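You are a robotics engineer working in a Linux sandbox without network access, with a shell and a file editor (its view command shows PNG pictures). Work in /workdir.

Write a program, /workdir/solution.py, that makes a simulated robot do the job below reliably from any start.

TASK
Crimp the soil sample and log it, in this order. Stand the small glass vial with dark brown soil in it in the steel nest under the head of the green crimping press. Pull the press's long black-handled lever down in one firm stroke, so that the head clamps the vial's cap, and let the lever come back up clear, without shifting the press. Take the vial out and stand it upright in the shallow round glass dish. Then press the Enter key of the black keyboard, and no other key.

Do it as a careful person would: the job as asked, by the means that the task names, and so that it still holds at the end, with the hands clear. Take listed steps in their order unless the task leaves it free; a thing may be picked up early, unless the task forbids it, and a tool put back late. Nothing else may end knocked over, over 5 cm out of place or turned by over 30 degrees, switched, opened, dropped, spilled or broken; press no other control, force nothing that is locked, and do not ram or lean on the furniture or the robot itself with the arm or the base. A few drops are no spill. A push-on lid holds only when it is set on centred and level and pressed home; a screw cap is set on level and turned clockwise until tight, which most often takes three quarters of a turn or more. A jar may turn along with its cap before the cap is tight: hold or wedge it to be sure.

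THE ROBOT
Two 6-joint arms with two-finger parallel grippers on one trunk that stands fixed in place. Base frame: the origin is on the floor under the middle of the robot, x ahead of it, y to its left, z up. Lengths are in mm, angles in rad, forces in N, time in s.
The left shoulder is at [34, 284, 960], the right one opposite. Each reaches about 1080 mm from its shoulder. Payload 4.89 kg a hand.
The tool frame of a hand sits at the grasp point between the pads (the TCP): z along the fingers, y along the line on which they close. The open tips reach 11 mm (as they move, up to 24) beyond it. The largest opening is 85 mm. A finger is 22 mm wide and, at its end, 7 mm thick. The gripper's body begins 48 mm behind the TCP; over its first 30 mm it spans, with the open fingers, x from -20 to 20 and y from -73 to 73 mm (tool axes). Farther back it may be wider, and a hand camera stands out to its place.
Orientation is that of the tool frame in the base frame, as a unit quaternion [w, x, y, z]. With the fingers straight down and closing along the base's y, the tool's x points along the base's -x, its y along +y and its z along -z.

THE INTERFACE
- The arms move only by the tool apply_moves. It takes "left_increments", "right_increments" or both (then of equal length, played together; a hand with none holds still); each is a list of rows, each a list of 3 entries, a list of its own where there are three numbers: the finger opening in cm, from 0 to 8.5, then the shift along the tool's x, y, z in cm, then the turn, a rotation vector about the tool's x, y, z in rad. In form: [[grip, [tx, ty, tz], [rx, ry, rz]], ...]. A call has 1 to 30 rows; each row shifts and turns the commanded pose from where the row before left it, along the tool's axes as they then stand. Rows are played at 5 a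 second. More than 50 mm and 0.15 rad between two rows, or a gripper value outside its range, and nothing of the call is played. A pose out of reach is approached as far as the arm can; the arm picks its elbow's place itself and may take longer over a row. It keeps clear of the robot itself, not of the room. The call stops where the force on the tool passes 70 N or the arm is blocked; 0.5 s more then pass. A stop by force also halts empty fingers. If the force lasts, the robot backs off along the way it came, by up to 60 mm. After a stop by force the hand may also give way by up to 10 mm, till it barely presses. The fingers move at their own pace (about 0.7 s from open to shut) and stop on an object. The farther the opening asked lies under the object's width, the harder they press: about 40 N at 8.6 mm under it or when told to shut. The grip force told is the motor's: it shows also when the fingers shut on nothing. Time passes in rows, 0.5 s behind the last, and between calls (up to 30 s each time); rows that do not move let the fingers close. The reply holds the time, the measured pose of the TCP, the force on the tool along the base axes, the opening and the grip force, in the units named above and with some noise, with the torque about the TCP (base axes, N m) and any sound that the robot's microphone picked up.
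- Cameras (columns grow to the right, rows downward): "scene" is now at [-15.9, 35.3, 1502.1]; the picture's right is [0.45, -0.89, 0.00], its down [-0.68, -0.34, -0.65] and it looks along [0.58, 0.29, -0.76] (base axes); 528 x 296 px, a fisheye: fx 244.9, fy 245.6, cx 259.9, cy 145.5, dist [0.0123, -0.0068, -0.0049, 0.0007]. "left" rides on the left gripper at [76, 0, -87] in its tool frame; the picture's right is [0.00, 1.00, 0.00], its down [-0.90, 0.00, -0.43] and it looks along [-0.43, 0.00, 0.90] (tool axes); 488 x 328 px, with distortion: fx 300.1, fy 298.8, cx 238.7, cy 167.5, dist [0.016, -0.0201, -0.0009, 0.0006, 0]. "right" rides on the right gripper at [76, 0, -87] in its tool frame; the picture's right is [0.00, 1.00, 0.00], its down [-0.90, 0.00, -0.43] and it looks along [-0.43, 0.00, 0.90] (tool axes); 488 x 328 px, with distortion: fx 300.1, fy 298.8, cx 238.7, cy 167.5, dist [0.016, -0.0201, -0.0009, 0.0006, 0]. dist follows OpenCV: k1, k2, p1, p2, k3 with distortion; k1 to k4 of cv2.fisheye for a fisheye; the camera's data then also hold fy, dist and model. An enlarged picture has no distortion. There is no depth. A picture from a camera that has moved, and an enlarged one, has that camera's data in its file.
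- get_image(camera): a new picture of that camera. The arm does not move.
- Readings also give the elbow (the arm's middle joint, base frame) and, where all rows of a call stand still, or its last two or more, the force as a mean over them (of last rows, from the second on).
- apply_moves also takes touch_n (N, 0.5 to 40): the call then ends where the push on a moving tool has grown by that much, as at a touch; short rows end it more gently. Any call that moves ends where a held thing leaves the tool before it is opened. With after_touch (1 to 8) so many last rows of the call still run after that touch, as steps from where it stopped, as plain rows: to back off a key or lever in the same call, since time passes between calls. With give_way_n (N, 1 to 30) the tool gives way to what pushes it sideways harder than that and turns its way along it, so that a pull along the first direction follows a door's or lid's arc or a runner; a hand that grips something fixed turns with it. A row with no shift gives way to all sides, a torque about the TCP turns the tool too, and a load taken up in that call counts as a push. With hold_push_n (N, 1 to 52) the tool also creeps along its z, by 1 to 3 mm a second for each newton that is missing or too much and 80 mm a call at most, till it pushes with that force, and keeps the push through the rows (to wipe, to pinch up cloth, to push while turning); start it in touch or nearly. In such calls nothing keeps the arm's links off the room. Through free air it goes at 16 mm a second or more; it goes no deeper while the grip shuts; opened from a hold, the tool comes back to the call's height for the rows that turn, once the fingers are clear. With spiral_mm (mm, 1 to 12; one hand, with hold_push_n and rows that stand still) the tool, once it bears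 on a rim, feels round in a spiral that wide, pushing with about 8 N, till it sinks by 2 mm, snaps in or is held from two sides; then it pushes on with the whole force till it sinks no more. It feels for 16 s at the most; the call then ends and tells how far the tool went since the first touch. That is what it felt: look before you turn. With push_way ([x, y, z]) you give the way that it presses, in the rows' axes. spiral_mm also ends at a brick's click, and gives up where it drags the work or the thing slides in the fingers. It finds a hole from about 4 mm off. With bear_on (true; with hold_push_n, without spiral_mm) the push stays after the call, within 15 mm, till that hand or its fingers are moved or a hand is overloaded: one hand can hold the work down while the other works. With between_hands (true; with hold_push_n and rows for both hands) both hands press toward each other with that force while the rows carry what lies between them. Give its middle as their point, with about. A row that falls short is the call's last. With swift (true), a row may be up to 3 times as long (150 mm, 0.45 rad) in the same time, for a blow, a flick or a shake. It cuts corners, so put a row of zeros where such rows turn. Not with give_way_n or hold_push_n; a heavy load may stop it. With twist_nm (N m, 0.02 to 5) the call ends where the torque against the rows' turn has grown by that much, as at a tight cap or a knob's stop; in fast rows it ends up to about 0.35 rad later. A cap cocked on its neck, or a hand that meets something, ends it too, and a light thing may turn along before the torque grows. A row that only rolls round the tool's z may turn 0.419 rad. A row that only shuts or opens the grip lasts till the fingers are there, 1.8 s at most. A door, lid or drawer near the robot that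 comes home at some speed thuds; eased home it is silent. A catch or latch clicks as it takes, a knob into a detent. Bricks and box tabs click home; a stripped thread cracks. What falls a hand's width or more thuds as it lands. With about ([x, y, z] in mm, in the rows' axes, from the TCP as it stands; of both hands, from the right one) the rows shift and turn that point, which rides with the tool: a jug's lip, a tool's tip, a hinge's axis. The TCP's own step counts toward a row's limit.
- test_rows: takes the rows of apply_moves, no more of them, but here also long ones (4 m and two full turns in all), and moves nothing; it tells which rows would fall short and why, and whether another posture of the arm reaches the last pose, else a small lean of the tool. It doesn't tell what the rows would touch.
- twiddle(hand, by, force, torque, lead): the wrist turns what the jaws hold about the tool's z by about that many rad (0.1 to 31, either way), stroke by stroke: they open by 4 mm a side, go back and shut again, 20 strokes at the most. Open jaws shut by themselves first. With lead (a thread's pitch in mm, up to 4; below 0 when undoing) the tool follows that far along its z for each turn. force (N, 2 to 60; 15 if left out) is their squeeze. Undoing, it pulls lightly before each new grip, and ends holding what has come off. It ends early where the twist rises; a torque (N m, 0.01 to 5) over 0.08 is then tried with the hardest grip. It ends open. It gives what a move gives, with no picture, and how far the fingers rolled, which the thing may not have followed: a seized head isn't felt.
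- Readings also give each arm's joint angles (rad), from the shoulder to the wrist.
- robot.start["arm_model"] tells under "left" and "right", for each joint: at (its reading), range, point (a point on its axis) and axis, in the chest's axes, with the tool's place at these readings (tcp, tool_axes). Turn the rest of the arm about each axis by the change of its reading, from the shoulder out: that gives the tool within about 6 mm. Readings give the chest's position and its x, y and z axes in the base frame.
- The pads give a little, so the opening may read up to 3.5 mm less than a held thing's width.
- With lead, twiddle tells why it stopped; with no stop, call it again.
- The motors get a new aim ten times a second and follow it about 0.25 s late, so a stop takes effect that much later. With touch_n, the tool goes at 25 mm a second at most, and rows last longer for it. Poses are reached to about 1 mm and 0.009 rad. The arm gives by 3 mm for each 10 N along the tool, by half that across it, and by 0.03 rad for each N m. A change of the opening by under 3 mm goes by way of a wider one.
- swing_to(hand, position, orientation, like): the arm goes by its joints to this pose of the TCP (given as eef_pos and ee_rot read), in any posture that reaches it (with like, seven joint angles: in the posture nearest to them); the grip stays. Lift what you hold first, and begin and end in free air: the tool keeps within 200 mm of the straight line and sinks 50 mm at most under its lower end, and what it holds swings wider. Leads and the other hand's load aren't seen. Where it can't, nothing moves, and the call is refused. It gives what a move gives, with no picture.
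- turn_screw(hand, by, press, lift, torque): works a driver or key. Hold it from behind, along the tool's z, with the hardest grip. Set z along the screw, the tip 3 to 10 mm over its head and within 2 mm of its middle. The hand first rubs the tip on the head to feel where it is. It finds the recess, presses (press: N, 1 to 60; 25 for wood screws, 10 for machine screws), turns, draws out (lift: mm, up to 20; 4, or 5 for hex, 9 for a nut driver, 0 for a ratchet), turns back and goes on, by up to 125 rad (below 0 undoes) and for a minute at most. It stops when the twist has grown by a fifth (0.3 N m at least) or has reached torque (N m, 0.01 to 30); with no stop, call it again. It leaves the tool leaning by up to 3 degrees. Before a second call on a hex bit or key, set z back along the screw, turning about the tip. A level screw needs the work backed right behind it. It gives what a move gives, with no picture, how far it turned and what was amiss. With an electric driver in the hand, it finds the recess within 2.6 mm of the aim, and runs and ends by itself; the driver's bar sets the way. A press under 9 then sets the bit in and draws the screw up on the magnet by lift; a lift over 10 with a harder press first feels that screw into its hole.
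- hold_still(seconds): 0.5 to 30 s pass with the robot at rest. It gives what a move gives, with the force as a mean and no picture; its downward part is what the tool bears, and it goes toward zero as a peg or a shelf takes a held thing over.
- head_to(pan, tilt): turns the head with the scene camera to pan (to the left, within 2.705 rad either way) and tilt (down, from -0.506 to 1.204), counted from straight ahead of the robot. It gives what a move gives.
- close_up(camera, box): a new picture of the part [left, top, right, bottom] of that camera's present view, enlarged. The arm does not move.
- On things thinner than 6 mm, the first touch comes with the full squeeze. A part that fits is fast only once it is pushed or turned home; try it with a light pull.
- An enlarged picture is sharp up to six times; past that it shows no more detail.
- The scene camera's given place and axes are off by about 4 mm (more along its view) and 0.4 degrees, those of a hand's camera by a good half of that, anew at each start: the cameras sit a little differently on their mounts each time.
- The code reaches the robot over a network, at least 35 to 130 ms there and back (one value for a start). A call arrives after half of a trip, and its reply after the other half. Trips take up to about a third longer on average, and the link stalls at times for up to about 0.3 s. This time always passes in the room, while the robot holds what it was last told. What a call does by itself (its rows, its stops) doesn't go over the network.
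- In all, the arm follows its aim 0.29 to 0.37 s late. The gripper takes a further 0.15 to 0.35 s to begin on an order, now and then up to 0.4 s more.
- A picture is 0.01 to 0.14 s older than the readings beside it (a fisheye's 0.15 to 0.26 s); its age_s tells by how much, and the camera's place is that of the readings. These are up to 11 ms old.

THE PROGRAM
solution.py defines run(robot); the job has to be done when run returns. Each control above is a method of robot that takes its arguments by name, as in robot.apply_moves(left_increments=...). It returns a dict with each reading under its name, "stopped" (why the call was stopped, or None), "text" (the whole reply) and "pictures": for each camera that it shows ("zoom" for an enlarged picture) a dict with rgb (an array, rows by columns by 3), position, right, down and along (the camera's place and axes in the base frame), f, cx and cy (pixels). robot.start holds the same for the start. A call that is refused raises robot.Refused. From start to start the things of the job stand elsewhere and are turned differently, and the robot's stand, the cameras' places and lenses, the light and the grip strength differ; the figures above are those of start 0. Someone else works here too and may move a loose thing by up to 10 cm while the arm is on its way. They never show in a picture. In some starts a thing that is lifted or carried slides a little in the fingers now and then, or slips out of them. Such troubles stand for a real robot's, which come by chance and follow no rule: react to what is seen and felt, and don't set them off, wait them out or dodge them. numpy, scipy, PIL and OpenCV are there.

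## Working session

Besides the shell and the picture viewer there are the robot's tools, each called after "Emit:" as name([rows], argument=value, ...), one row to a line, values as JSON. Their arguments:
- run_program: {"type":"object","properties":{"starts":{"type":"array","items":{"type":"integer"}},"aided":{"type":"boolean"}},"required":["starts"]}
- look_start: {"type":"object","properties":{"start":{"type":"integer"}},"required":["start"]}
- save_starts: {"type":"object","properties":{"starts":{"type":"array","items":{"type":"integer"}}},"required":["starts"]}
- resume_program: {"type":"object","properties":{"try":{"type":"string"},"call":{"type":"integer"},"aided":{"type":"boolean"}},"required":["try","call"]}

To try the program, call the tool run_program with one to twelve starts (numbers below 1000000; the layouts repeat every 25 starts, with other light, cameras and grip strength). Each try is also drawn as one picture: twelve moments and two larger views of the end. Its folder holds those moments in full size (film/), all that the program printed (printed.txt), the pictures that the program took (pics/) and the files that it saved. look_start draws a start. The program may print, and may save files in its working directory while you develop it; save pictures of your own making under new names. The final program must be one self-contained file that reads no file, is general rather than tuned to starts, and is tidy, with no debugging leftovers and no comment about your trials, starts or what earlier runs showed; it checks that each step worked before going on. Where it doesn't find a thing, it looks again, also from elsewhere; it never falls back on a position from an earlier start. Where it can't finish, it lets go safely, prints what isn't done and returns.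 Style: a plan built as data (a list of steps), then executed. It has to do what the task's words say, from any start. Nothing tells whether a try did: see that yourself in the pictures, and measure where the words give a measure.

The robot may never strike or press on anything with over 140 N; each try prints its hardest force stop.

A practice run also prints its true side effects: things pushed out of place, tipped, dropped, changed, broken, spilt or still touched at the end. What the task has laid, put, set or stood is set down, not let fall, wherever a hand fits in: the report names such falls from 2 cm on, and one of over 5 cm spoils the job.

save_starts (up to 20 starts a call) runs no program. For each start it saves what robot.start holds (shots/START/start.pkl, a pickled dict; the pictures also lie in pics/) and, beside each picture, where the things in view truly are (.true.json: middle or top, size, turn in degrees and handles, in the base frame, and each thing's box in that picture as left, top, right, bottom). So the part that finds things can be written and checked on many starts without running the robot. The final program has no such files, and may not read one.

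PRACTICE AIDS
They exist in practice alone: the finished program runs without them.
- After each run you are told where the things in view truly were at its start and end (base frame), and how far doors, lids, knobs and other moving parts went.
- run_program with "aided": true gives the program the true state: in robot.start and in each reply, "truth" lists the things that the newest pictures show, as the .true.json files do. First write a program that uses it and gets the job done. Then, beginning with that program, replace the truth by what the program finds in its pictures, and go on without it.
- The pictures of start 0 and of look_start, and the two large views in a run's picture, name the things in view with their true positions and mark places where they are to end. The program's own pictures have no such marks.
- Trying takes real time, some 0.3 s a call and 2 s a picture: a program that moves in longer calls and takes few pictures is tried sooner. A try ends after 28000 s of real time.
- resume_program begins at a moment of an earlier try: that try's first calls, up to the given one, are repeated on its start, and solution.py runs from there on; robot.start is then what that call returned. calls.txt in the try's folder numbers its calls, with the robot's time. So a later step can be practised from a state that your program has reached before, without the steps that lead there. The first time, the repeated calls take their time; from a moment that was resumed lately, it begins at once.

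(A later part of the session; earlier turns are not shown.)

```bash
cd /workdir; ./mk.sh; wc -l prog.py; cat src/10_head.py src/20_arm.py src/30_room.py src/40_motion.py
```

```text
1333 prog.py
"""Crimp the soil vial in the bench press, stand it in the dish and press Enter.

Lengths are in mm; angles are in rad unless a name or comment says degrees.
Poses are 4 x 4 matrices in the robot's base frame. The "press frame" has its
origin on the mat under the nest, x into the bench, y to the left and z up.
"""
import heapq
import itertools
from contextlib import suppress
from dataclasses import dataclass
from typing import Callable

import cv2
import numpy as np
from scipy.optimize import least_squares, minimize
from scipy.spatial.transform import Rotation

# ---------------------------------------------------------------- the things' shapes

BENCH_HEIGHT, MOUSE_HEIGHT = 707.0, 40.0
VIAL_RADIUS, VIAL_HEIGHT, SEPTUM_RADIUS = 11.5, 77.9, 4.4
DISH_RADIUS, DISH_HEIGHT, DISH_FLOOR = 44.0, 14.0, 4.0

# The press, in the press frame. Boxes are (low corner, high corner).
PRESS_BASE = ((-65, -60, 5), (65, 160, 22))
PRESS_COLUMN = ((-20, 70, 22), (20, 118, 211))
PRESS_ARM = ((-19, -19, 153), (19, 70, 186))
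NEST_HALF, NEST_FLOOR, NEST_TOP, NEST_BORE = 22.6, 21.5, 34.0, 12.9
NEST_BLOCK = ((-NEST_HALF, -NEST_HALF, NEST_FLOOR), (NEST_HALF, NEST_HALF, NEST_TOP))
JAW_RADIUS, JAW_BOTTOM = 16.0, 121.0
LEVER_PIVOT = np.array([28.0, 92.0, 199.0])
LEVER_REST, LEVER_STROKE = np.radians(16.8), np.radians(60.0)
HANDLE_SPAN, HANDLE_RADIUS = (153.0, 236.0), 12.0

# The keyboard, in a frame like the press's with its origin on the mat under the Enter key.
KEYBOARD_BODY = ((-75, -187, 0), (100, 274, 25))
KEY_HEIGHT, KEY_TRAVEL = 25.0, 3.0
KEY_LABELS = {"Enter": (3, 0), "Shift": (-17.6, 4.8), "Ctrl": (-38.2, -8), "Fn": (-38.2, 22.6), "Alt": (-38.4, 46),
              "Back": (44.2, -2.9), "Ins": (44.2, -38.1), "Del": (23.6, -37.9), "End": (23.6, -58.6)}

X, Y, UP = np.eye(3)


class Trouble(Exception):
    """A step did not work; the message says what was seen or felt."""


class Deadlock(Trouble):
    """A step did not work, and must not be tried again."""


# ---------------------------------------------------------------- poses

def unit(v):
    return v / np.linalg.norm(v, axis=-1, keepdims=True)


def turn(axis, angle):
    return Rotation.from_rotvec(np.asarray(axis, float) * angle).as_matrix()


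def pose(position, axes=np.eye(3)):
    result = np.eye(4)
    result[:3, :3], result[:3, 3] = axes, position
    return result


def place(frame, points):
    """Points given in a frame, as seen from outside it."""
    return np.asarray(points, float) @ frame[:3, :3].T + frame[:3, 3]


def local(frame, points):
    """Outside points, as seen from within a frame."""
    return (np.asarray(points, float) - frame[:3, 3]) @ frame[:3, :3]


def shifted(frame, by):
    return pose(frame[:3, 3] + by, frame[:3, :3])


def hand_axes(heading, pitch, roll=0.0):
    """Fingers along heading and pitched down, the camera on top at roll 0 (degrees)."""
    level = np.column_stack([UP, -Y, X])
    return turn(UP, np.radians(heading)) @ turn(Y, np.radians(pitch)) @ level @ turn(UP, np.radians(roll))


def ahead(tool):
    """The level direction in which the fingers point."""
    return unit(tool[:3, 2] * [1, 1, 0])


def between(start, end, shares):
    """Poses at these shares of the straight way from one pose to another."""
    shares = np.asarray(shares, float)[:, None]
    spin = Rotation.from_matrix(start[:3, :3].T @ end[:3, :3]).as_rotvec()
    poses = np.tile(np.eye(4), (len(shares), 1, 1))
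    poses[:, :3, :3] = start[:3, :3] @ Rotation.from_rotvec(shares * spin).as_matrix()
    poses[:, :3, 3] = start[:3, 3] + shares * (end[:3, 3] - start[:3, 3])
    return poses


def gap(start, end):
    """The distance and the angle between two poses."""
    cosine = (np.trace(start[:3, :3].T @ end[:3, :3]) - 1) / 2
    return np.linalg.norm(end[:3, 3] - start[:3, 3]), np.arccos(np.clip(cosine, -1, 1))


def sampled(waypoints, step=15.0, swivel=0.08):
    poses = [waypoints[0][None]]
    for start, end in zip(waypoints, waypoints[1:]):
        distance, angle = gap(start, end)
        count = int(np.ceil(max(distance / step, angle / swivel, 1)))
        poses.append(between(start, end, np.arange(1, count + 1) / count))
    return np.concatenate(poses)


# ---------------------------------------------------------------- the arms' shape and reach

SIDE = {"right": 1.0, "left": -1.0}
OTHER = {"right": "left", "left": "right"}
SHOULDER = {"right": np.array([60.0, -420.0, 960.0]), "left": np.array([60.0, 420.0, 960.0])}
UPPER_ARM, FOREARM, WRIST_LINK, HAND_LENGTH = 425.0, 392.0, 100.0, 242.0
UPPER_OFFSET, FORE_OFFSET, WRIST_OFFSET = 138.0, 7.0, 134.0
JOINT_LOW = np.array([-2.9, -1.6, 0.3, -1.08, -2.85, -2.98])
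JOINT_HIGH = np.array([2.9, 1.9, 2.78, 4.7, 2.85, 2.98])
TRUNK = (((-130, -550, 700), (180, 550, 797)), ((-130, -70, 797), (20, 70, 1600)))
CAMERA_MOUNT = np.array([76.0, 0.0, -87.0])
FINGER_TIP, FINGER_WIDTH, FINGER_THICKNESS = 24.0, 22.0, 7.0
STRIP_SIDES, STRIP_ENDS = (44.5, 49.8), (-26.3, 11.0)      # of the light edge of a wide-open finger


def arm_plane(heading):
    """The level directions along and across the plane in which an arm bends."""
    cos, sin, zero = np.cos(heading), np.sin(heading), np.zeros_like(heading)
    return np.stack([cos, sin, zero], -1), np.stack([-sin, cos, zero], -1)


def dot(a, b):
    return (a * b).sum(-1)


def joints_for(hand, tools, wrist):
    """Joint angles for these tool poses, NaN where out of reach. wrist is +1 or -1 (flipped)."""
    side, x, z = SIDE[hand], tools[:, :3, 0], tools[:, :3, 2]
    centre = tools[:, :3, 3] - HAND_LENGTH * z - SHOULDER[hand]
    with np.errstate(invalid="ignore", divide="ignore"):
        heading = np.arctan2(centre[:, 1], centre[:, 0])
        heading = heading - side * np.arcsin(WRIST_OFFSET / np.hypot(centre[:, 0], centre[:, 1]))
        along, across = arm_plane(heading)
        bend = wrist * np.arccos(side * dot(z, across))
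        link = np.cross(z, across) / np.sin(bend)[:, None]
        out, high = dot(centre - WRIST_LINK * link, along), centre[:, 2] - WRIST_LINK * link[:, 2]
        elbow = np.arccos((out ** 2 + high ** 2 - UPPER_ARM ** 2 - FOREARM ** 2) / (2 * UPPER_ARM * FOREARM))
    lift = np.arctan2(out, high) - np.arctan2(FOREARM * np.sin(elbow), UPPER_ARM + FOREARM * np.cos(elbow))
    tilt = lift + elbow + np.pi / 2 - np.arctan2(dot(link, along), link[:, 2])
    tilt = (tilt + 1.3) % (2 * np.pi) - 1.3
    roll = side * np.arctan2(dot(np.cross(x, link), z), -dot(link, x))
    return np.column_stack([side * heading, lift, elbow, tilt, bend, roll])


def hand_balls(opening):
    """The hand as balls (x, y, z, radius) in the tool frame; the first eight are the finger ends."""
    half = opening / 2
    tip = FINGER_TIP - 13 * (opening / 85) ** 3
    pairs = [(x, half + 4, z, 6) for x in (-5, 5) for z in (tip - 6, tip - 20)]
    pairs += [(0, half + 11, tip - 42, 14), (0, 0.7 * half + 27, -44, 17), (0, 0.2 * half + 45, -65, 20),
              (0, 18, -70, 20), (-39, 10, -91, 14), (-39, 10, -105, 14), (82, 8, -98, 19)]
    balls = [(x, sign * y, z, r) for x, y, z, r in pairs for sign in (-1, 1)]
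    return np.array(balls + [(0, 0, z, 41) for z in (-128, -165, -205, -242, -265)], float)


def arm_balls(hand, joints, opening):
    """The tool poses, and the balls (n, count, 4) of the arm's upper part, its wrist and its hand."""
    side = SIDE[hand]
    heading, lift, elbow, tilt, bend, roll = joints.T
    along, across = arm_plane(side * heading)
    inward = side * across

    def slope(angle):
        return np.sin(angle)[:, None] * along + np.cos(angle)[:, None] * UP

    def rod(start, end, count, radius):
        centres = start[:, None] + np.linspace(0, 1, count)[None, :, None] * (end - start)[:, None]
        return np.concatenate([centres, np.full(centres.shape[:2] + (1,), radius)], -1)

    root = SHOULDER[hand] + 0 * along
    top = root + UPPER_ARM * slope(lift)
    end = top + FOREARM * slope(lift + elbow)
    link = slope(lift + elbow - tilt + np.pi / 2)
    corner = end + WRIST_OFFSET * inward
    z = slope(lift + elbow - tilt + np.pi) * np.sin(bend)[:, None] + inward * np.cos(bend)[:, None]
    x = -link * np.cos(roll)[:, None] - side * np.cross(z, link) * np.sin(roll)[:, None]
    tools = np.tile(np.eye(4), (len(joints), 1, 1))
    tools[:, :3] = np.stack([x, np.cross(z, x), z, corner + WRIST_LINK * link + HAND_LENGTH * z], -1)
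    upper = np.concatenate([rod(root - 120 * UP, root, 3, 70),
                            rod(root + UPPER_OFFSET * inward, top + UPPER_OFFSET * inward, 7, 64)], 1)
    lower = np.concatenate([rod(top + FORE_OFFSET * inward, end + FORE_OFFSET * inward, 8, 48),
                            rod(end - 15 * inward, corner, 4, 43), rod(corner - 22 * link, corner + 40 * link, 2, 42)], 1)
    shape = hand_balls(opening)
    centres = np.einsum("nij,kj->nki", tools[:, :3, :3], shape[:, :3]) + tools[:, None, :3, 3]
    fist = np.concatenate([centres, np.tile(shape[None, :, 3:], (len(joints), 1, 1))], -1)
    return tools, upper, lower, fist


def ball_gap(some, others):
    apart = np.linalg.norm(some[:, :, None, :3] - others[:, None, :, :3], axis=-1)
    return (apart - some[:, :, None, 3] - others[:, None, :, 3]).min()


def box_gap(centres, radii, boxes):
    low, high = np.array(boxes, float).transpose(1, 0, 2)
    outside = np.maximum(np.maximum(low - centres[:, None], centres[:, None] - high), 0)
    return (np.linalg.norm(outside, axis=-1) - radii[:, None]).min()


def post_gap(centres, radii, posts):
    """The least distance of balls from upright cylinders (x, y, radius, bottom, top)."""
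    posts = np.array(posts, float)
    sideways = np.linalg.norm(centres[:, None, :2] - posts[:, :2], axis=-1) - posts[:, 2]
    upward = np.maximum(posts[:, 3] - centres[:, 2:], centres[:, 2:] - posts[:, 4])
    return (np.hypot(np.maximum(sideways, 0), np.maximum(upward, 0)) - radii[:, None]).min()


# ---------------------------------------------------------------- what is known of the bench

def lever_axes(angle):
    """Axes in the press frame with x along the lever and z along its hinge."""
    return turn(X, LEVER_REST + angle) @ hand_axes(0, 0)


def lever_point(radius, angle=0.0):
    return LEVER_PIVOT + np.multiply.outer(radius, lever_axes(angle)[:, 0])


def lever_angle(point):
    """How far the lever has been pulled when it passes through a point of the press frame."""
    _, y, z = point - LEVER_PIVOT
    return np.arctan2(-y, z) - LEVER_REST


def upright(foot, tool):
    """The pose of a standing vial, with its x where the fingers point."""
    return pose(foot, np.column_stack([ahead(tool), np.cross(UP, ahead(tool)), UP]))


@dataclass
class Bench:
    """The working bay. frame is the press frame; keyboard is a pose; vial and dish are foot points."""
    frame: np.ndarray
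    front: float
    right: float
    keyboard: np.ndarray = None
    vial: np.ndarray = None
    dish: np.ndarray = None
    clutter: tuple = ()

    def axes(self, heading, pitch, roll=0.0):
        return self.frame[:3, :3] @ hand_axes(heading, pitch, roll)

    def boxes(self):
        """The bench, the instruments that flank the bay, the screen behind it, the keyboard and the press."""
        left = PRESS_BASE[1][1] + 35
        keys = ((PRESS_BASE[1][0] + 25, self.right, 0), (280, left, KEY_HEIGHT))
        if self.keyboard is not None:
            outline = local(self.frame, place(self.keyboard, corners(KEYBOARD_BODY)))
            keys = (outline.min(0), outline.max(0))
        far = 3000
        return [((self.front - 12, -far, -far), (far, far, 0)),
                ((self.front + 20, -far, 0), (far, self.right + 10, 380)),
                ((self.front + 5, -far, 0), (far, self.right - 300, 500)),
                ((self.front, left, 0), (far, far, 520)),
                ((self.front + 90, left + 30, 0), (far, far, 1000)),
                ((keys[1][0] + 15, -far, 0), (far, far, 460)),
                keys, PRESS_BASE, PRESS_COLUMN, PRESS_ARM, NEST_BLOCK]

    def posts(self, touching=()):
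        """The round things, but for those that the hand is meant to touch."""
        posts = [(0, 0, JAW_RADIUS, JAW_BOTTOM, PRESS_ARM[0][2])]
        if "lever" not in touching:
            posts += [(x, y, 14, z - 12, z + 12) for x, y, z in lever_point(np.arange(10, HANDLE_SPAN[1], 22))]
        things = [(point, radius, height) for point, radius, height in self.clutter]
        if self.dish is not None and "dish" not in touching:
            things.append((self.dish, DISH_RADIUS, DISH_HEIGHT))
        if self.vial is not None and "vial" not in touching:
            things.append((self.vial, VIAL_RADIUS, VIAL_HEIGHT))
        for point, radius, height in things:
            x, y, z = local(self.frame, point)
            posts.append((x, y, radius, z, z + height))
        return posts


# ---------------------------------------------------------------- planning

def rest_pose(hand, wrist):
    """A pose high up and close to the robot, clear of the bench and of the other arm."""
    side = SIDE[hand]
    if wrist > 0:
        return pose([330, -330 * side, 1230], hand_axes(15 * side, 90, 180))
    return pose([420, -200 * side, 1080], hand_axes(20 * side, 25))


class Planner:
    """Judges poses and finds routes for one arm while the other stands still. held is the vial's pose in the hand."""

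    def __init__(self, hand, bench, other_joints, held=None):
        self.hand, self.bench, self.held = hand, bench, held
        self.other = np.concatenate(arm_balls(OTHER[hand], other_joints[None], 85)[1:], 1)

    def clearance(self, joints, opening, touching=()):
        """The least room left along a run of joint angles; big links are given more than the hand."""
        if not np.all((joints > JOINT_LOW) & (joints < JOINT_HIGH)):
            return -np.inf
        tools, upper, lower, fist = arm_balls(self.hand, joints, opening)
        moving = np.concatenate([lower, fist], 1)
        whole = np.concatenate([upper[:, 3:], moving], 1)
        flat = moving.reshape(-1, 4)
        own = min(ball_gap(fist, upper) - 10, ball_gap(lower[:, 7:], upper) - 10, ball_gap(fist[:, :-4], lower),
                  ball_gap(whole, self.other) - 25, box_gap(flat[:, :3], flat[:, 3], TRUNK) - 10)
        links = np.concatenate([upper, lower], 1) + [0, 0, 0, 12]
        balls = np.concatenate([links, fist[:, 8:] if "key" in touching else fist], 1).reshape(-1, 4)
        if self.held is not None:
            heights = np.linspace(VIAL_RADIUS, VIAL_HEIGHT - VIAL_RADIUS, 4)
            balls = np.vstack([balls] + [[*place(vial, z * UP), VIAL_RADIUS] for vial in tools @ self.held for z in heights])
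        centres = local(self.bench.frame, balls[:, :3])
        return min(own, box_gap(centres, balls[:, 3], self.bench.boxes()),
                   post_gap(centres, balls[:, 3], self.bench.posts(touching)))

    def glide_clearance(self, waypoints, wrist, opening, touching=()):
        joints = joints_for(self.hand, sampled(waypoints), wrist)
        jumps = np.abs(np.diff(joints, axis=0))
        if not np.all(jumps < 0.3) or np.abs(joints[:, 4]).min() < 0.3:
            return -np.inf
        return self.clearance(joints, opening, touching)

    def route(self, start, end, opening, margin=12.0):
        """The shortest free chain of (pose, wrist) stops; the wrist is flipped only between the rest poses."""
        stops = [start, end] + [(rest_pose(self.hand, wrist), wrist) for wrist in (1, -1)]
        inward = self.bench.frame[:3, 0]
        for (tool, wrist), back, lift in itertools.product((start, end), (0, 70, 160), (0, 100, 240)):
            if back or lift:
                stops.append((shifted(tool, lift * UP - back * inward), wrist))
        room = [self.glide_clearance([tool], wrist, opening) for tool, wrist in stops]
        queue, done = [(0.0, (0,))], set()
        while queue:
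            length, chain = heapq.heappop(queue)
            here = chain[-1]
            if here in done:
                continue
            if len(chain) > 1:
                (a, was), (b, wrist) = stops[chain[-2]], stops[here]
                needed = min(margin, room[chain[-2]] - 1, room[here] - 1)
                if was == wrist and self.glide_clearance([a, b], wrist, opening) < needed:
                    continue
            if here == 1:
                return [stops[i] for i in chain]
            done.add(here)
            for i, (tool, wrist) in enumerate(stops):
                joined = wrist == stops[here][1] or {here, i} == {2, 3}
                if joined and i not in done and room[i] > (0 if i == 1 else margin):
                    distance, angle = gap(stops[here][0], tool)
                    heapq.heappush(queue, (length + distance + 150 * angle + 30, chain + (i,)))
        return None


# ---------------------------------------------------------------- moving

class Arms:
    """The robot's two arms with their latest readings."""

    def __init__(self, robot):
        self.robot, self.reading = robot, robot.start
        self.opening = {hand: 85.0 for hand in SIDE}
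        self.aim = {hand: self.tool(hand) for hand in SIDE}

    def tool(self, hand):
        w, x, y, z = self.reading[f"{hand}_ee_rot"]
        return pose(self.reading[f"{hand}_eef_pos"], Rotation.from_quat([x, y, z, w]).as_matrix())

    def joints(self, hand):
        return np.delete(self.reading[f"{hand}_joint angles"], 2)

    def wrist(self, hand):
        return 1 if self.joints(hand)[4] > 0 else -1

    def force(self, hand):
        return np.array(self.reading[f"{hand}_force"], float)

    def grips(self, hand, width):
        """Whether the fingers are squeezing something of about this width."""
        return abs(self.reading[f"{hand}_finger_gap"] - width + 1) < 4 and self.opening[hand] < width - 5

    def play(self, hand, poses, **options):
        """Plays one row for each pose. Returns why the robot stopped, or None."""
        rows, before = [], self.aim[hand]
        for after in poses:
            step = np.linalg.inv(before) @ after
            rows.append([self.opening[hand] / 10, (step[:3, 3] / 10).tolist(),
                         Rotation.from_matrix(step[:3, :3]).as_rotvec().tolist()])
            before = after
        self.reading = self.robot.apply_moves(**{f"{hand}_increments": rows}, **options)
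        self.aim[hand] = self.tool(hand) if self.reading["stopped"] else before
        return self.reading["stopped"]

    def glide(self, hand, waypoints, step=40.0, swivel=0.12):
        """Follows straight lines through the waypoints, easing in and out of each."""
        poses, start = [], self.aim[hand]
        for end in waypoints:
            distance, angle = gap(start, end)
            full = max(distance / step, angle / swivel)
            count = int(np.ceil(full + min(full, 2.0) + 0.01))
            rank = np.arange(count)
            pace = np.minimum(np.minimum(rank + 1, count - rank) / 3, 1)
            poses.extend(between(start, end, np.cumsum(pace) / pace.sum()))
            start = end
        for first in range(0, len(poses), 30):
            stopped = self.play(hand, poses[first:first + 30])
            if stopped:
                raise Trouble(f"the {hand} hand was stopped on its way: {stopped}")

    def settle(self, hand, goal, within=0.7):
        """Trims away what a move has left over."""
        for _ in range(2):
            distance, angle = gap(self.tool(hand), goal)
            if distance < within and angle < 0.006:
                return
            self.glide(hand, [goal @ np.linalg.inv(self.tool(hand)) @ self.aim[hand]])

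    def swing(self, hand, goal, wrist):
        x, y, z, w = Rotation.from_matrix(goal[:3, :3]).as_quat()
        like = np.insert(joints_for(hand, goal[None], wrist)[0], 2, 0.0)
        self.reading = self.robot.swing_to(hand=hand, position=goal[:3, 3].tolist(),
                                           orientation=[float(w), float(x), float(y), float(z)], like=like.tolist())
        self.aim[hand] = goal
        if self.reading["stopped"] or self.wrist(hand) != wrist:
            raise Trouble(f"the {hand} arm did not get into its new posture: {self.reading['stopped']}")

    def follow(self, hand, stops):
        """Goes along a planned route."""
        for wrist, group in itertools.groupby(stops[1:], key=lambda stop: stop[1]):
            poses = [tool for tool, _ in group]
            if wrist != self.wrist(hand):
                self.swing(hand, poses.pop(0), wrist)
            if poses:
                self.glide(hand, poses)

    def fingers(self, hand, opening):
        self.opening[hand] = opening
        if abs(self.reading[f"{hand}_finger_gap"] - opening) > 2:
            self.play(hand, [self.aim[hand]] * 2)

    def feel(self, hand, way, newtons, step=3.0):
        """Moves along way till the tool touches something. Returns whether it did."""
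        start, count = self.aim[hand], int(np.ceil(np.linalg.norm(way) / step))
        poses = between(start, shifted(start, way), np.arange(1, count + 1) / count)
        return self.play(hand, poses, touch_n=newtons) is not None
```

```bash
cd /workdir; cat src/50_view.py src/60_fit.py
```

```text
# ---------------------------------------------------------------- pictures

class View:
    """A picture with its camera; gains correct its colours, and mend its place (in the camera's own axes)."""

    def __init__(self, picture, gains=1.0, mend=np.eye(4)):
        self.rgb = (np.asarray(picture["rgb"]) * gains).astype(np.float32)
        axes = np.column_stack([picture[name] for name in ("right", "down", "along")])
        self.frame = pose(picture["position"], axes) @ mend
        self.focal = np.array([picture["f"], picture.get("fy", picture["f"])])
        self.centre = np.array([picture["cx"], picture["cy"]])
        self.model, self.dist = picture.get("model"), picture.get("dist")
        self.size = np.array(self.rgb.shape[1::-1])

    def pixels(self, points):
        inside = local(self.frame, points)
        flat = inside[..., :2] / np.maximum(inside[..., 2:], 1.0)
        radius = np.maximum(np.linalg.norm(flat, axis=-1, keepdims=True), 1e-9)
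        if self.model == "fisheye":
            angle = np.arctan(radius)
            flat = flat / radius * angle * np.polyval([*self.dist[::-1], 1], angle ** 2)
        elif self.model:
            flat = flat * np.polyval([self.dist[4], self.dist[1], self.dist[0], 1], np.minimum(radius, 1.2) ** 2)
        return self.centre + self.focal * flat

    def on_level(self, pixel, height):
        """Where the ray through a pixel meets a level plane (the slight distortion left aside)."""
        flat = (np.asarray(pixel, float) - self.centre) / self.focal
        if self.model == "fisheye":
            angle = max(np.linalg.norm(flat), 1e-9)
            flat = flat / angle * np.tan(min(angle, 1.5))
        ray = self.frame[:3, :3] @ [*flat, 1.0]
        return self.frame[:3, 3] + ray * (height - self.frame[2, 3]) / min(ray[2], -1e-3)

    def scale(self, point):
        """Pixels to the mm at a point."""
        return self.focal[0] / max(local(self.frame, point)[2], 1.0)

    def sample(self, image, points):
        """The image's values at points in space; NaN outside the picture."""
        return values_at(image, self.pixels(points))

    def from_above(self, image, frame, xs, ys, height):
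        """The image laid out on a level plane of a frame, with a row for each x."""
        values = self.sample(image, place(frame, grid(xs, ys, [height])))
        return np.nan_to_num(values).reshape(len(xs), len(ys), *image.shape[2:])

    def soft(self, sigma):
        return cv2.GaussianBlur(self.rgb, (0, 0), sigma)


def values_at(image, pixels):
    flat = pixels.reshape(-1, 2).astype(np.float32)
    flat = np.concatenate([flat, np.zeros((-len(flat) % 512, 2), np.float32)]).reshape(-1, 512, 2)
    values = cv2.remap(image, flat, None, cv2.INTER_LINEAR, borderMode=cv2.BORDER_CONSTANT, borderValue=[np.nan] * 4)
    return values.reshape((-1,) + image.shape[2:])[:pixels.size // 2].reshape(pixels.shape[:-1] + image.shape[2:])


def ramp(values, low, high):
    return np.clip((values - low) / (high - low), 0, 1).astype(np.float32)


def brightness(rgb):
    return np.log(rgb.mean(-1) + 12)


def greenness(rgb):
    red, green, blue = np.moveaxis(rgb, -1, 0)
    return ramp((green - red) / (green + 12), 0.09, 0.19) * ramp((green - blue) / (green + 12), -0.15, -0.05)


def blueness(rgb):
    red, green, blue = np.moveaxis(rgb, -1, 0)
    return ramp((blue - red) / (blue + 12), 0.25, 0.42) * ramp((blue - green) / (blue + 12), 0.08, 0.18)


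def white_balance(rgb):
    """The gains that make the commonest of these colours grey."""
    colours = rgb[(rgb.min(-1) > 5) & (rgb.max(-1) < 245)]
    casts, cast = np.log(colours / colours[:, 1:2]), np.zeros(3)
    for width in (0.4, 0.25, 0.15, 0.1) if len(casts) else ():
        cast = np.average(casts, 0, np.exp(-dot(casts - cast, casts - cast) / 2 / width ** 2))
    return np.exp(-cast)


def blobs(mask):
    """(area, centre, mask) of each patch, the largest first."""
    count, labels, stats, centres = cv2.connectedComponentsWithStats(mask.astype(np.uint8))
    order = 1 + np.argsort(-stats[1:, cv2.CC_STAT_AREA])
    return [(stats[i, cv2.CC_STAT_AREA], centres[i], labels == i) for i in order[:12] if i < count]


def corners(box):
    return np.array(list(itertools.product(*zip(*box))), float)


def level_frame(x, y, z, yaw):
    return pose([x, y, z], turn(UP, yaw))


def simplex(cost, start, steps, tolerance=0.02):
    """Minimises cost from start; steps give the size of each parameter."""
    start, steps = np.asarray(start, float), np.asarray(steps, float)
    first = np.vstack([np.zeros(len(start)), np.eye(len(start))])
    found = minimize(lambda u: cost(start + u * steps), first[0], method="Nelder-Mead",
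                     options={"initial_simplex": first, "xatol": tolerance, "fatol": np.inf, "maxfev": 150 * len(start)})
    return start + found.x * steps, found.fun


# ---------------------------------------------------------------- fitting shapes to edges

FIXED = 1e-6                        # the spread of what is not to be fitted


def line(*points, step=1.5):
    """A chain of straight lines as short pieces (count, 2, 3)."""
    chain = np.concatenate([np.linspace(a, b, int(np.linalg.norm(np.subtract(a, b)) / step) + 2)[:-1]
                            for a, b in zip(points, points[1:])] + [points[-1:]])
    return np.stack([chain[:-1], chain[1:]], 1)


def arc(radius, height, start=0.0, end=2 * np.pi, count=48):
    angles = np.linspace(start, end, count + 1)
    chain = np.column_stack([radius * np.cos(angles), radius * np.sin(angles), np.full(count + 1, height)])
    return np.stack([chain[:-1], chain[1:]], 1)


def crossings(view, pieces):
    """The pieces' middles in the picture, and the directions to their left."""
    start, end = view.pixels(pieces[..., 0, :]), view.pixels(pieces[..., 1, :])
    return (start + end) / 2, unit((end - start)[..., ::-1] * [1, -1])


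def grid(xs, ys, zs=(0.0,)):
    return np.stack(np.meshgrid(xs, ys, zs, indexing="ij"), -1).reshape(-1, 3)


def search(frame, edges, reach, step, heights=(0.0,), yaws=(0.0,)):
    """Shifts and turns a frame to where its edges (see align) lie on the most contrast."""
    steps = np.arange(-reach, reach + 0.1, step)
    shifts = grid(steps, steps, heights)
    score = np.zeros((len(yaws), len(shifts)))
    for (row, yaw), (view, image, pieces) in itertools.product(enumerate(yaws), edges):
        middles, normals = crossings(view, place(frame, pieces @ turn(UP, yaw).T + shifts[:, None, None]))
        across = normals * max(step * view.scale(place(frame, pieces.mean((0, 1)))), 1)
        rise = values_at(image, middles + across) - values_at(image, middles - across)
        score[row] += np.nan_to_num(np.clip(rise, -0.4, 0.4)).sum(1)
    row, column = np.unravel_index(np.argmax(score), score.shape)
    return frame @ pose(shifts[column], turn(UP, yaws[row]))


def edges_near(view, image, pieces, reach):
    """For each piece its normal in the picture, the steepest rise across it within reach, and how clear that is."""
    middles, normals = crossings(view, pieces)
    span = np.ceil(reach * view.scale(pieces.mean((0, 1)))) + 1
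    offsets = np.arange(-span - 1, span + 1.1, 0.5)
    spots = middles[:, None] + offsets[:, None] * normals[:, None]
    profile = values_at(image, spots)
    rise = np.nan_to_num(profile[:, 4:] - profile[:, :-4])
    rows, best = np.arange(len(pieces)), 1 + np.argmax(rise[:, 1:-1], 1)
    before, peak, after = (rise[rows, best + k] for k in (-1, 0, 1))
    fine = np.clip((before - after) / np.minimum(before + after - 2 * peak, -1e-6) / 4, -0.5, 0.5)
    return normals, spots[rows, best + 2] + fine[:, None] * normals, ramp(peak, 0.02, 0.1)


def align(frame, spread, edges, reaches):
    """Shifts and turns a frame till its edges lie on those seen. Returns it and the share of them that was seen.

    spread is how far the frame may be off along and about its own axes. Each of edges is
    (view, image, pieces), with the pieces given in the frame and the image higher on their left.
    reaches are how far to search in each round, in mm.
    """
    def moved(change):
        change = change * spread
        return frame @ pose(change[:3], Rotation.from_rotvec(change[3:]).as_matrix())

    def misses(change, found):
        now, apart = moved(change), []
        for (view, _, pieces), (normals, spots, _) in zip(edges, found):
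            middles = place(now, pieces.mean(1))
            apart.append(dot(normals, view.pixels(middles) - spots) / view.scale(middles.mean(0)))
        return np.concatenate(apart)

    change = np.zeros(6)
    for reach in reaches:
        found = [edges_near(view, image, place(moved(change), pieces), reach) for view, image, pieces in edges]
        clear = np.concatenate([marks[2] for marks in found])
        change = least_squares(lambda u: np.append(clear * np.arctan(misses(u, found) * 3 / reach), u / 2),
                               change, x_scale="jac", max_nfev=12).x
    return moved(change), np.mean(clear * (np.abs(misses(change, found)) < reaches[-1] / 2))


# ---------------------------------------------------------------- finding the press

def press_outline(view, frame):
    mask = np.zeros(view.rgb.shape[:2], np.uint8)
    for box, value in ((PRESS_BASE, 1), (NEST_BLOCK, 0), (PRESS_COLUMN, 1), (PRESS_ARM, 1)):
        points = place(frame, corners(box))
        if local(view.frame, points)[:, 2].min() > 30:
            cv2.fillConvexPoly(mask, cv2.convexHull(np.round(view.pixels(points) * 16).astype(np.int32)), value, shift=4)
    return mask


def find_press(views):
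    """The press frame whose outline best covers the green beside the blue mat, or None."""
    greens = [greenness(view.soft(0.7)) for view in views]
    blues = [blueness(view.soft(0.7)) for view in views]

    def covers(guess):
        frame = level_frame(guess[0], guess[1], BENCH_HEIGHT, guess[2])
        for view, green in zip(views, greens):
            mask = press_outline(view, frame)
            yield cv2.mean(green, mask)[0], cv2.countNonZero(mask) / view.scale(frame[:3, 3]) ** 2

    def cost(guess):
        return -sum((share - 0.4) * area for share, area in covers(guess))

    guesses = []
    for view, green, blue in zip(views, greens, blues):
        mats = [mask for _, _, mask in blobs(blue > 0.9)[:3]]
        beside = cv2.dilate(np.any(mats + [blue > 1], 0).astype(np.uint8), np.ones((9, 9))) > 0
        for area, centre, mask in blobs(green > 0.5):
            spot = view.on_level(centre, BENCH_HEIGHT + 55)
            if np.hypot(*spot[:2]) < 1300 and area > 4000 * view.scale(spot) ** 2 and beside[mask].any():
                for yaw in np.arctan2(spot[1], spot[0]) + np.radians(np.arange(-90, 91, 15)):
                    guesses.append([*(spot - turn(UP, yaw) @ (55 * Y))[:2], yaw])
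    fits = [simplex(cost, guess, [25, 25, 0.15], 0.04) for guess in sorted(guesses, key=cost)[:6]]
    mat = np.array([(x, y, 0) for x in (-40, 0, 40) for y in range(-300, -79, 20)])
    for guess, _ in sorted(fits, key=lambda fit: fit[1]):
        frame = level_frame(guess[0], guess[1], BENCH_HEIGHT, guess[2])
        on_mat = any(np.nansum(view.sample(blue, place(frame, mat))) > 8 for view, blue in zip(views, blues))
        if on_mat and any(share > 0.65 and area > 20000 for share, area in covers(guess)):
            return frame
    return None


# ---------------------------------------------------------------- finding and measuring the other things

def disc(radius):
    return cv2.getStructuringElement(cv2.MORPH_ELLIPSE, (2 * radius + 1, 2 * radius + 1))


def measure_camera(views, tool):
    """The correction of a hand camera's place that puts the wide-open fingers' light strips where they are, or None."""
    (inner, outer), (near, far), top = STRIP_SIDES, STRIP_ENDS, FINGER_WIDTH / 2
    left = np.concatenate([line((far - 8, outer, top), (near + 1, outer, top)),
                           line((near, outer - 1, top), (near, inner + 1, top), step=0.5),
                           line((near + 1, inner, top), (far - 4, inner, top))])
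    camera, fingers = views[0].frame, tool @ pose([0, 0, 0], hand_axes(0, 0).T)
    about = pose(camera[:3, 3], fingers[:3, :3])
    edges = [(view, brightness(view.soft(1.0)), local(about, place(fingers, strip)))
             for view, strip in zip(views, (left, left[:, ::-1] * [1, -1, 1]))]
    guess = search(about, edges, 9, 1.0, heights=range(-6, 7, 2))
    seen, share = align(guess, [3, 3, 3, 0.004, 0.004, 0.004], edges, (1.5, 0.8, 0.4))
    return np.linalg.inv(camera) @ about @ np.linalg.inv(seen) @ camera if share > 0.7 else None


def measure_nest(view, frame):
    """The press frame by the steel block's top and bore, or None."""
    square = [(x * NEST_HALF, y * NEST_HALF, NEST_TOP) for x, y in ((1, 1), (-1, 1), (-1, -1), (1, -1), (1, 1))]
    outline = np.concatenate([line(*square, step=2.5), arc(NEST_BORE, NEST_TOP)[:, ::-1]])
    edges = [(view, np.log(view.soft(1.0)[..., 0] + 12), outline)]
    frame, share = align(search(frame, edges, 15, 1.5), [5, 5, FIXED, FIXED, FIXED, 0.05], edges, (3.0, 1.5, 0.8))
    return frame if share > 0.5 else None


def mat_edges(view, frame):
    """The x of the mat's front edge and the y of its right edge in the press frame, or None."""
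    xs, ys = np.arange(-200.0, 100, 2), np.arange(-600.0, 0, 2)
    blue = cv2.morphologyEx(view.from_above(blueness(view.soft(0.7)), frame, xs, ys, 0), cv2.MORPH_OPEN, disc(2))
    patches = blobs(cv2.morphologyEx(blue, cv2.MORPH_CLOSE, disc(14)) > 0.9)
    if not patches or patches[0][0] < 3000:
        return None
    rows, columns = np.nonzero(patches[0][2])
    front = np.percentile(xs[rows], 1)
    return front, np.percentile(ys[columns[xs[rows] < front + 20]], 1)


def find_keyboard(view, frame):
    """The keyboard's frame by its front and right edges against the mat, or None."""
    (front, right, _), (back, _, _) = KEYBOARD_BODY
    outline = line((front, right + 200, 3), (front, right + 10, 3), step=8), line((front + 10, right, 12), (back - 30, right, 12), step=8)
    edges = [(view, -blueness(view.soft(0.7)), np.concatenate(outline))]
    guess = search(frame @ pose([150, -100, 0]), edges, 160, 8, yaws=np.radians(np.arange(-24, 25, 4)))
    keyboard, share = align(guess, [10, 10, FIXED, FIXED, FIXED, 0.1], edges, (12.0, 6.0, 4.0))
    return keyboard if share > 0.6 else None


def measure_keyboard(view, keyboard):
    """The keyboard's frame by the white words on the Enter key and the keys around it, or None."""
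    rgb, size = view.soft(0.5), view.scale(place(keyboard, KEY_HEIGHT * UP))
    writing = ramp(cv2.morphologyEx(brightness(rgb), cv2.MORPH_TOPHAT, disc(int(2.5 * size) + 1)), 0.2, 0.5)
    writing = cv2.GaussianBlur(writing, (0, 0), 1.5 * size)
    words = np.array([(x, y, KEY_HEIGHT) for x, y in KEY_LABELS.values()])[:, None] + grid([0], [-3.5, 0, 3.5])

    def ink(guesses):
        frames = [keyboard @ level_frame(x, y, 0, yaw) for x, y, yaw in guesses]
        return np.nan_to_num(view.sample(writing, np.array([place(frame, words) for frame in frames]))).mean(-1)

    guesses = grid(np.arange(-14, 15.0, 1.5), np.arange(-14, 15.0, 2), np.radians([-3, 0, 3]))
    best = guesses[np.argmax(np.sqrt(ink(guesses)).mean(-1))]
    (x, y, yaw), _ = simplex(lambda guess: -ink([guess]).mean(), best, [1, 1, 0.01])
    return keyboard @ level_frame(x, y, 0, yaw) if np.sum(ink([(x, y, yaw)]) > 0.14) >= len(words) - 1 else None


def find_clutter(view, bench):
    """Dark things on the free part of the mat, as (foot, radius, height)."""
    xs, ys = np.arange(bench.front, 160, 2.0), np.arange(bench.right, PRESS_BASE[0][1], 2.0)
    rgb = view.from_above(view.soft(0.7), bench.frame, xs, ys, 15)
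    spots = place(bench.frame, grid(xs, ys)).reshape(len(xs), len(ys), 3)
    low, high = np.array(KEYBOARD_BODY)[:, :2]
    keys = np.all((local(bench.keyboard, spots)[..., :2] > low - 10) & (local(bench.keyboard, spots)[..., :2] < high + 10), -1)
    dish = np.linalg.norm(spots - bench.dish, axis=-1) < DISH_RADIUS
    dark = ((blueness(rgb) < 0.9) & ~keys & ~dish).astype(np.uint8)
    depth, posts = 2 * cv2.distanceTransform(np.pad(dark, 1), cv2.DIST_L2, 5)[1:-1, 1:-1], []
    while depth.max() > 19:
        cell = np.unravel_index(np.argmax(depth), depth.shape)
        posts.append((spots[cell], depth[cell], MOUSE_HEIGHT))
        depth[np.linalg.norm(spots - spots[cell], axis=-1) < 0.6 * depth[cell]] = 0
    return posts


def find_dish(view, frame, xs, ys):
    """The middle of the dish, sought in these ranges of a frame by its thin dark rim on the blue mat, or None."""
    border, count = 50, 72
    xs, ys = (np.arange(low - border, high + border) for low, high in (xs, ys))
    rgb = view.from_above(view.soft(0.5), frame, xs, ys, DISH_HEIGHT)
    level = np.log(np.maximum(rgb @ [-1, 1, 1], 0) + 24)
    mat = cv2.morphologyEx(blueness(rgb), cv2.MORPH_CLOSE, disc(3))

    def at(image, offset):
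        row, column = np.round(offset).astype(int)
        return image[border + row:row - border, border + column:column - border]

    score = 0
    for outward in arc(1, 0, count=count)[:, 0, :2]:
        rim = np.round((DISH_RADIUS - 0.7) * outward)
        dip = np.minimum(at(level, rim + 3 * outward), at(level, rim - 3 * outward)) - at(level, rim)
        score += ramp(dip, 0.02, 0.08) * at(mat, rim) / count
    row, column = np.unravel_index(np.argmax(score), score.shape)
    return place(frame, [xs[border + row], ys[border + column], 0]) if score.max() > 0.28 else None


def find_cap(view, tops):
    """The one of these points that has a blue spot within an evenly pale ring, or None."""
    rgb = view.soft(max(0.8 * view.scale(tops.mean(0)), 0.5))
    marks = np.dstack([np.log(rgb[..., 0] + 12), np.log((rgb[..., 0] + 12) / (rgb[..., 2] + 12))])
    ring = np.nan_to_num(view.sample(marks, tops[:, None] + arc(7.3, 0, count=12)[:, 0]), nan=-9)
    spot = np.nan_to_num(view.sample(marks, tops[:, None] + arc(1.8, 0, count=4)[:, 0]), nan=9)
    score = (ring.min(1) - spot.max(1)).min(-1) - ring[..., 0].std(1)
    return tops[np.argmax(score)] if score.max() > 0.2 else None


def measure_cap(view, vial, spread):
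    """The vial's pose by the outline of the blue septum in its cap, or None."""
    rgb = view.soft(1.0)
    edges = [(view, (rgb[..., 2] - rgb[..., 0]) / (rgb[..., 2] + 12), arc(SEPTUM_RADIUS, 0) * [0.984, 1, 1])]
    cap, share = align(vial @ pose(VIAL_HEIGHT * UP), spread, edges, (2.0, 1.0, 0.5))
    return cap @ pose(-VIAL_HEIGHT * UP) if share > 0.6 else None
```

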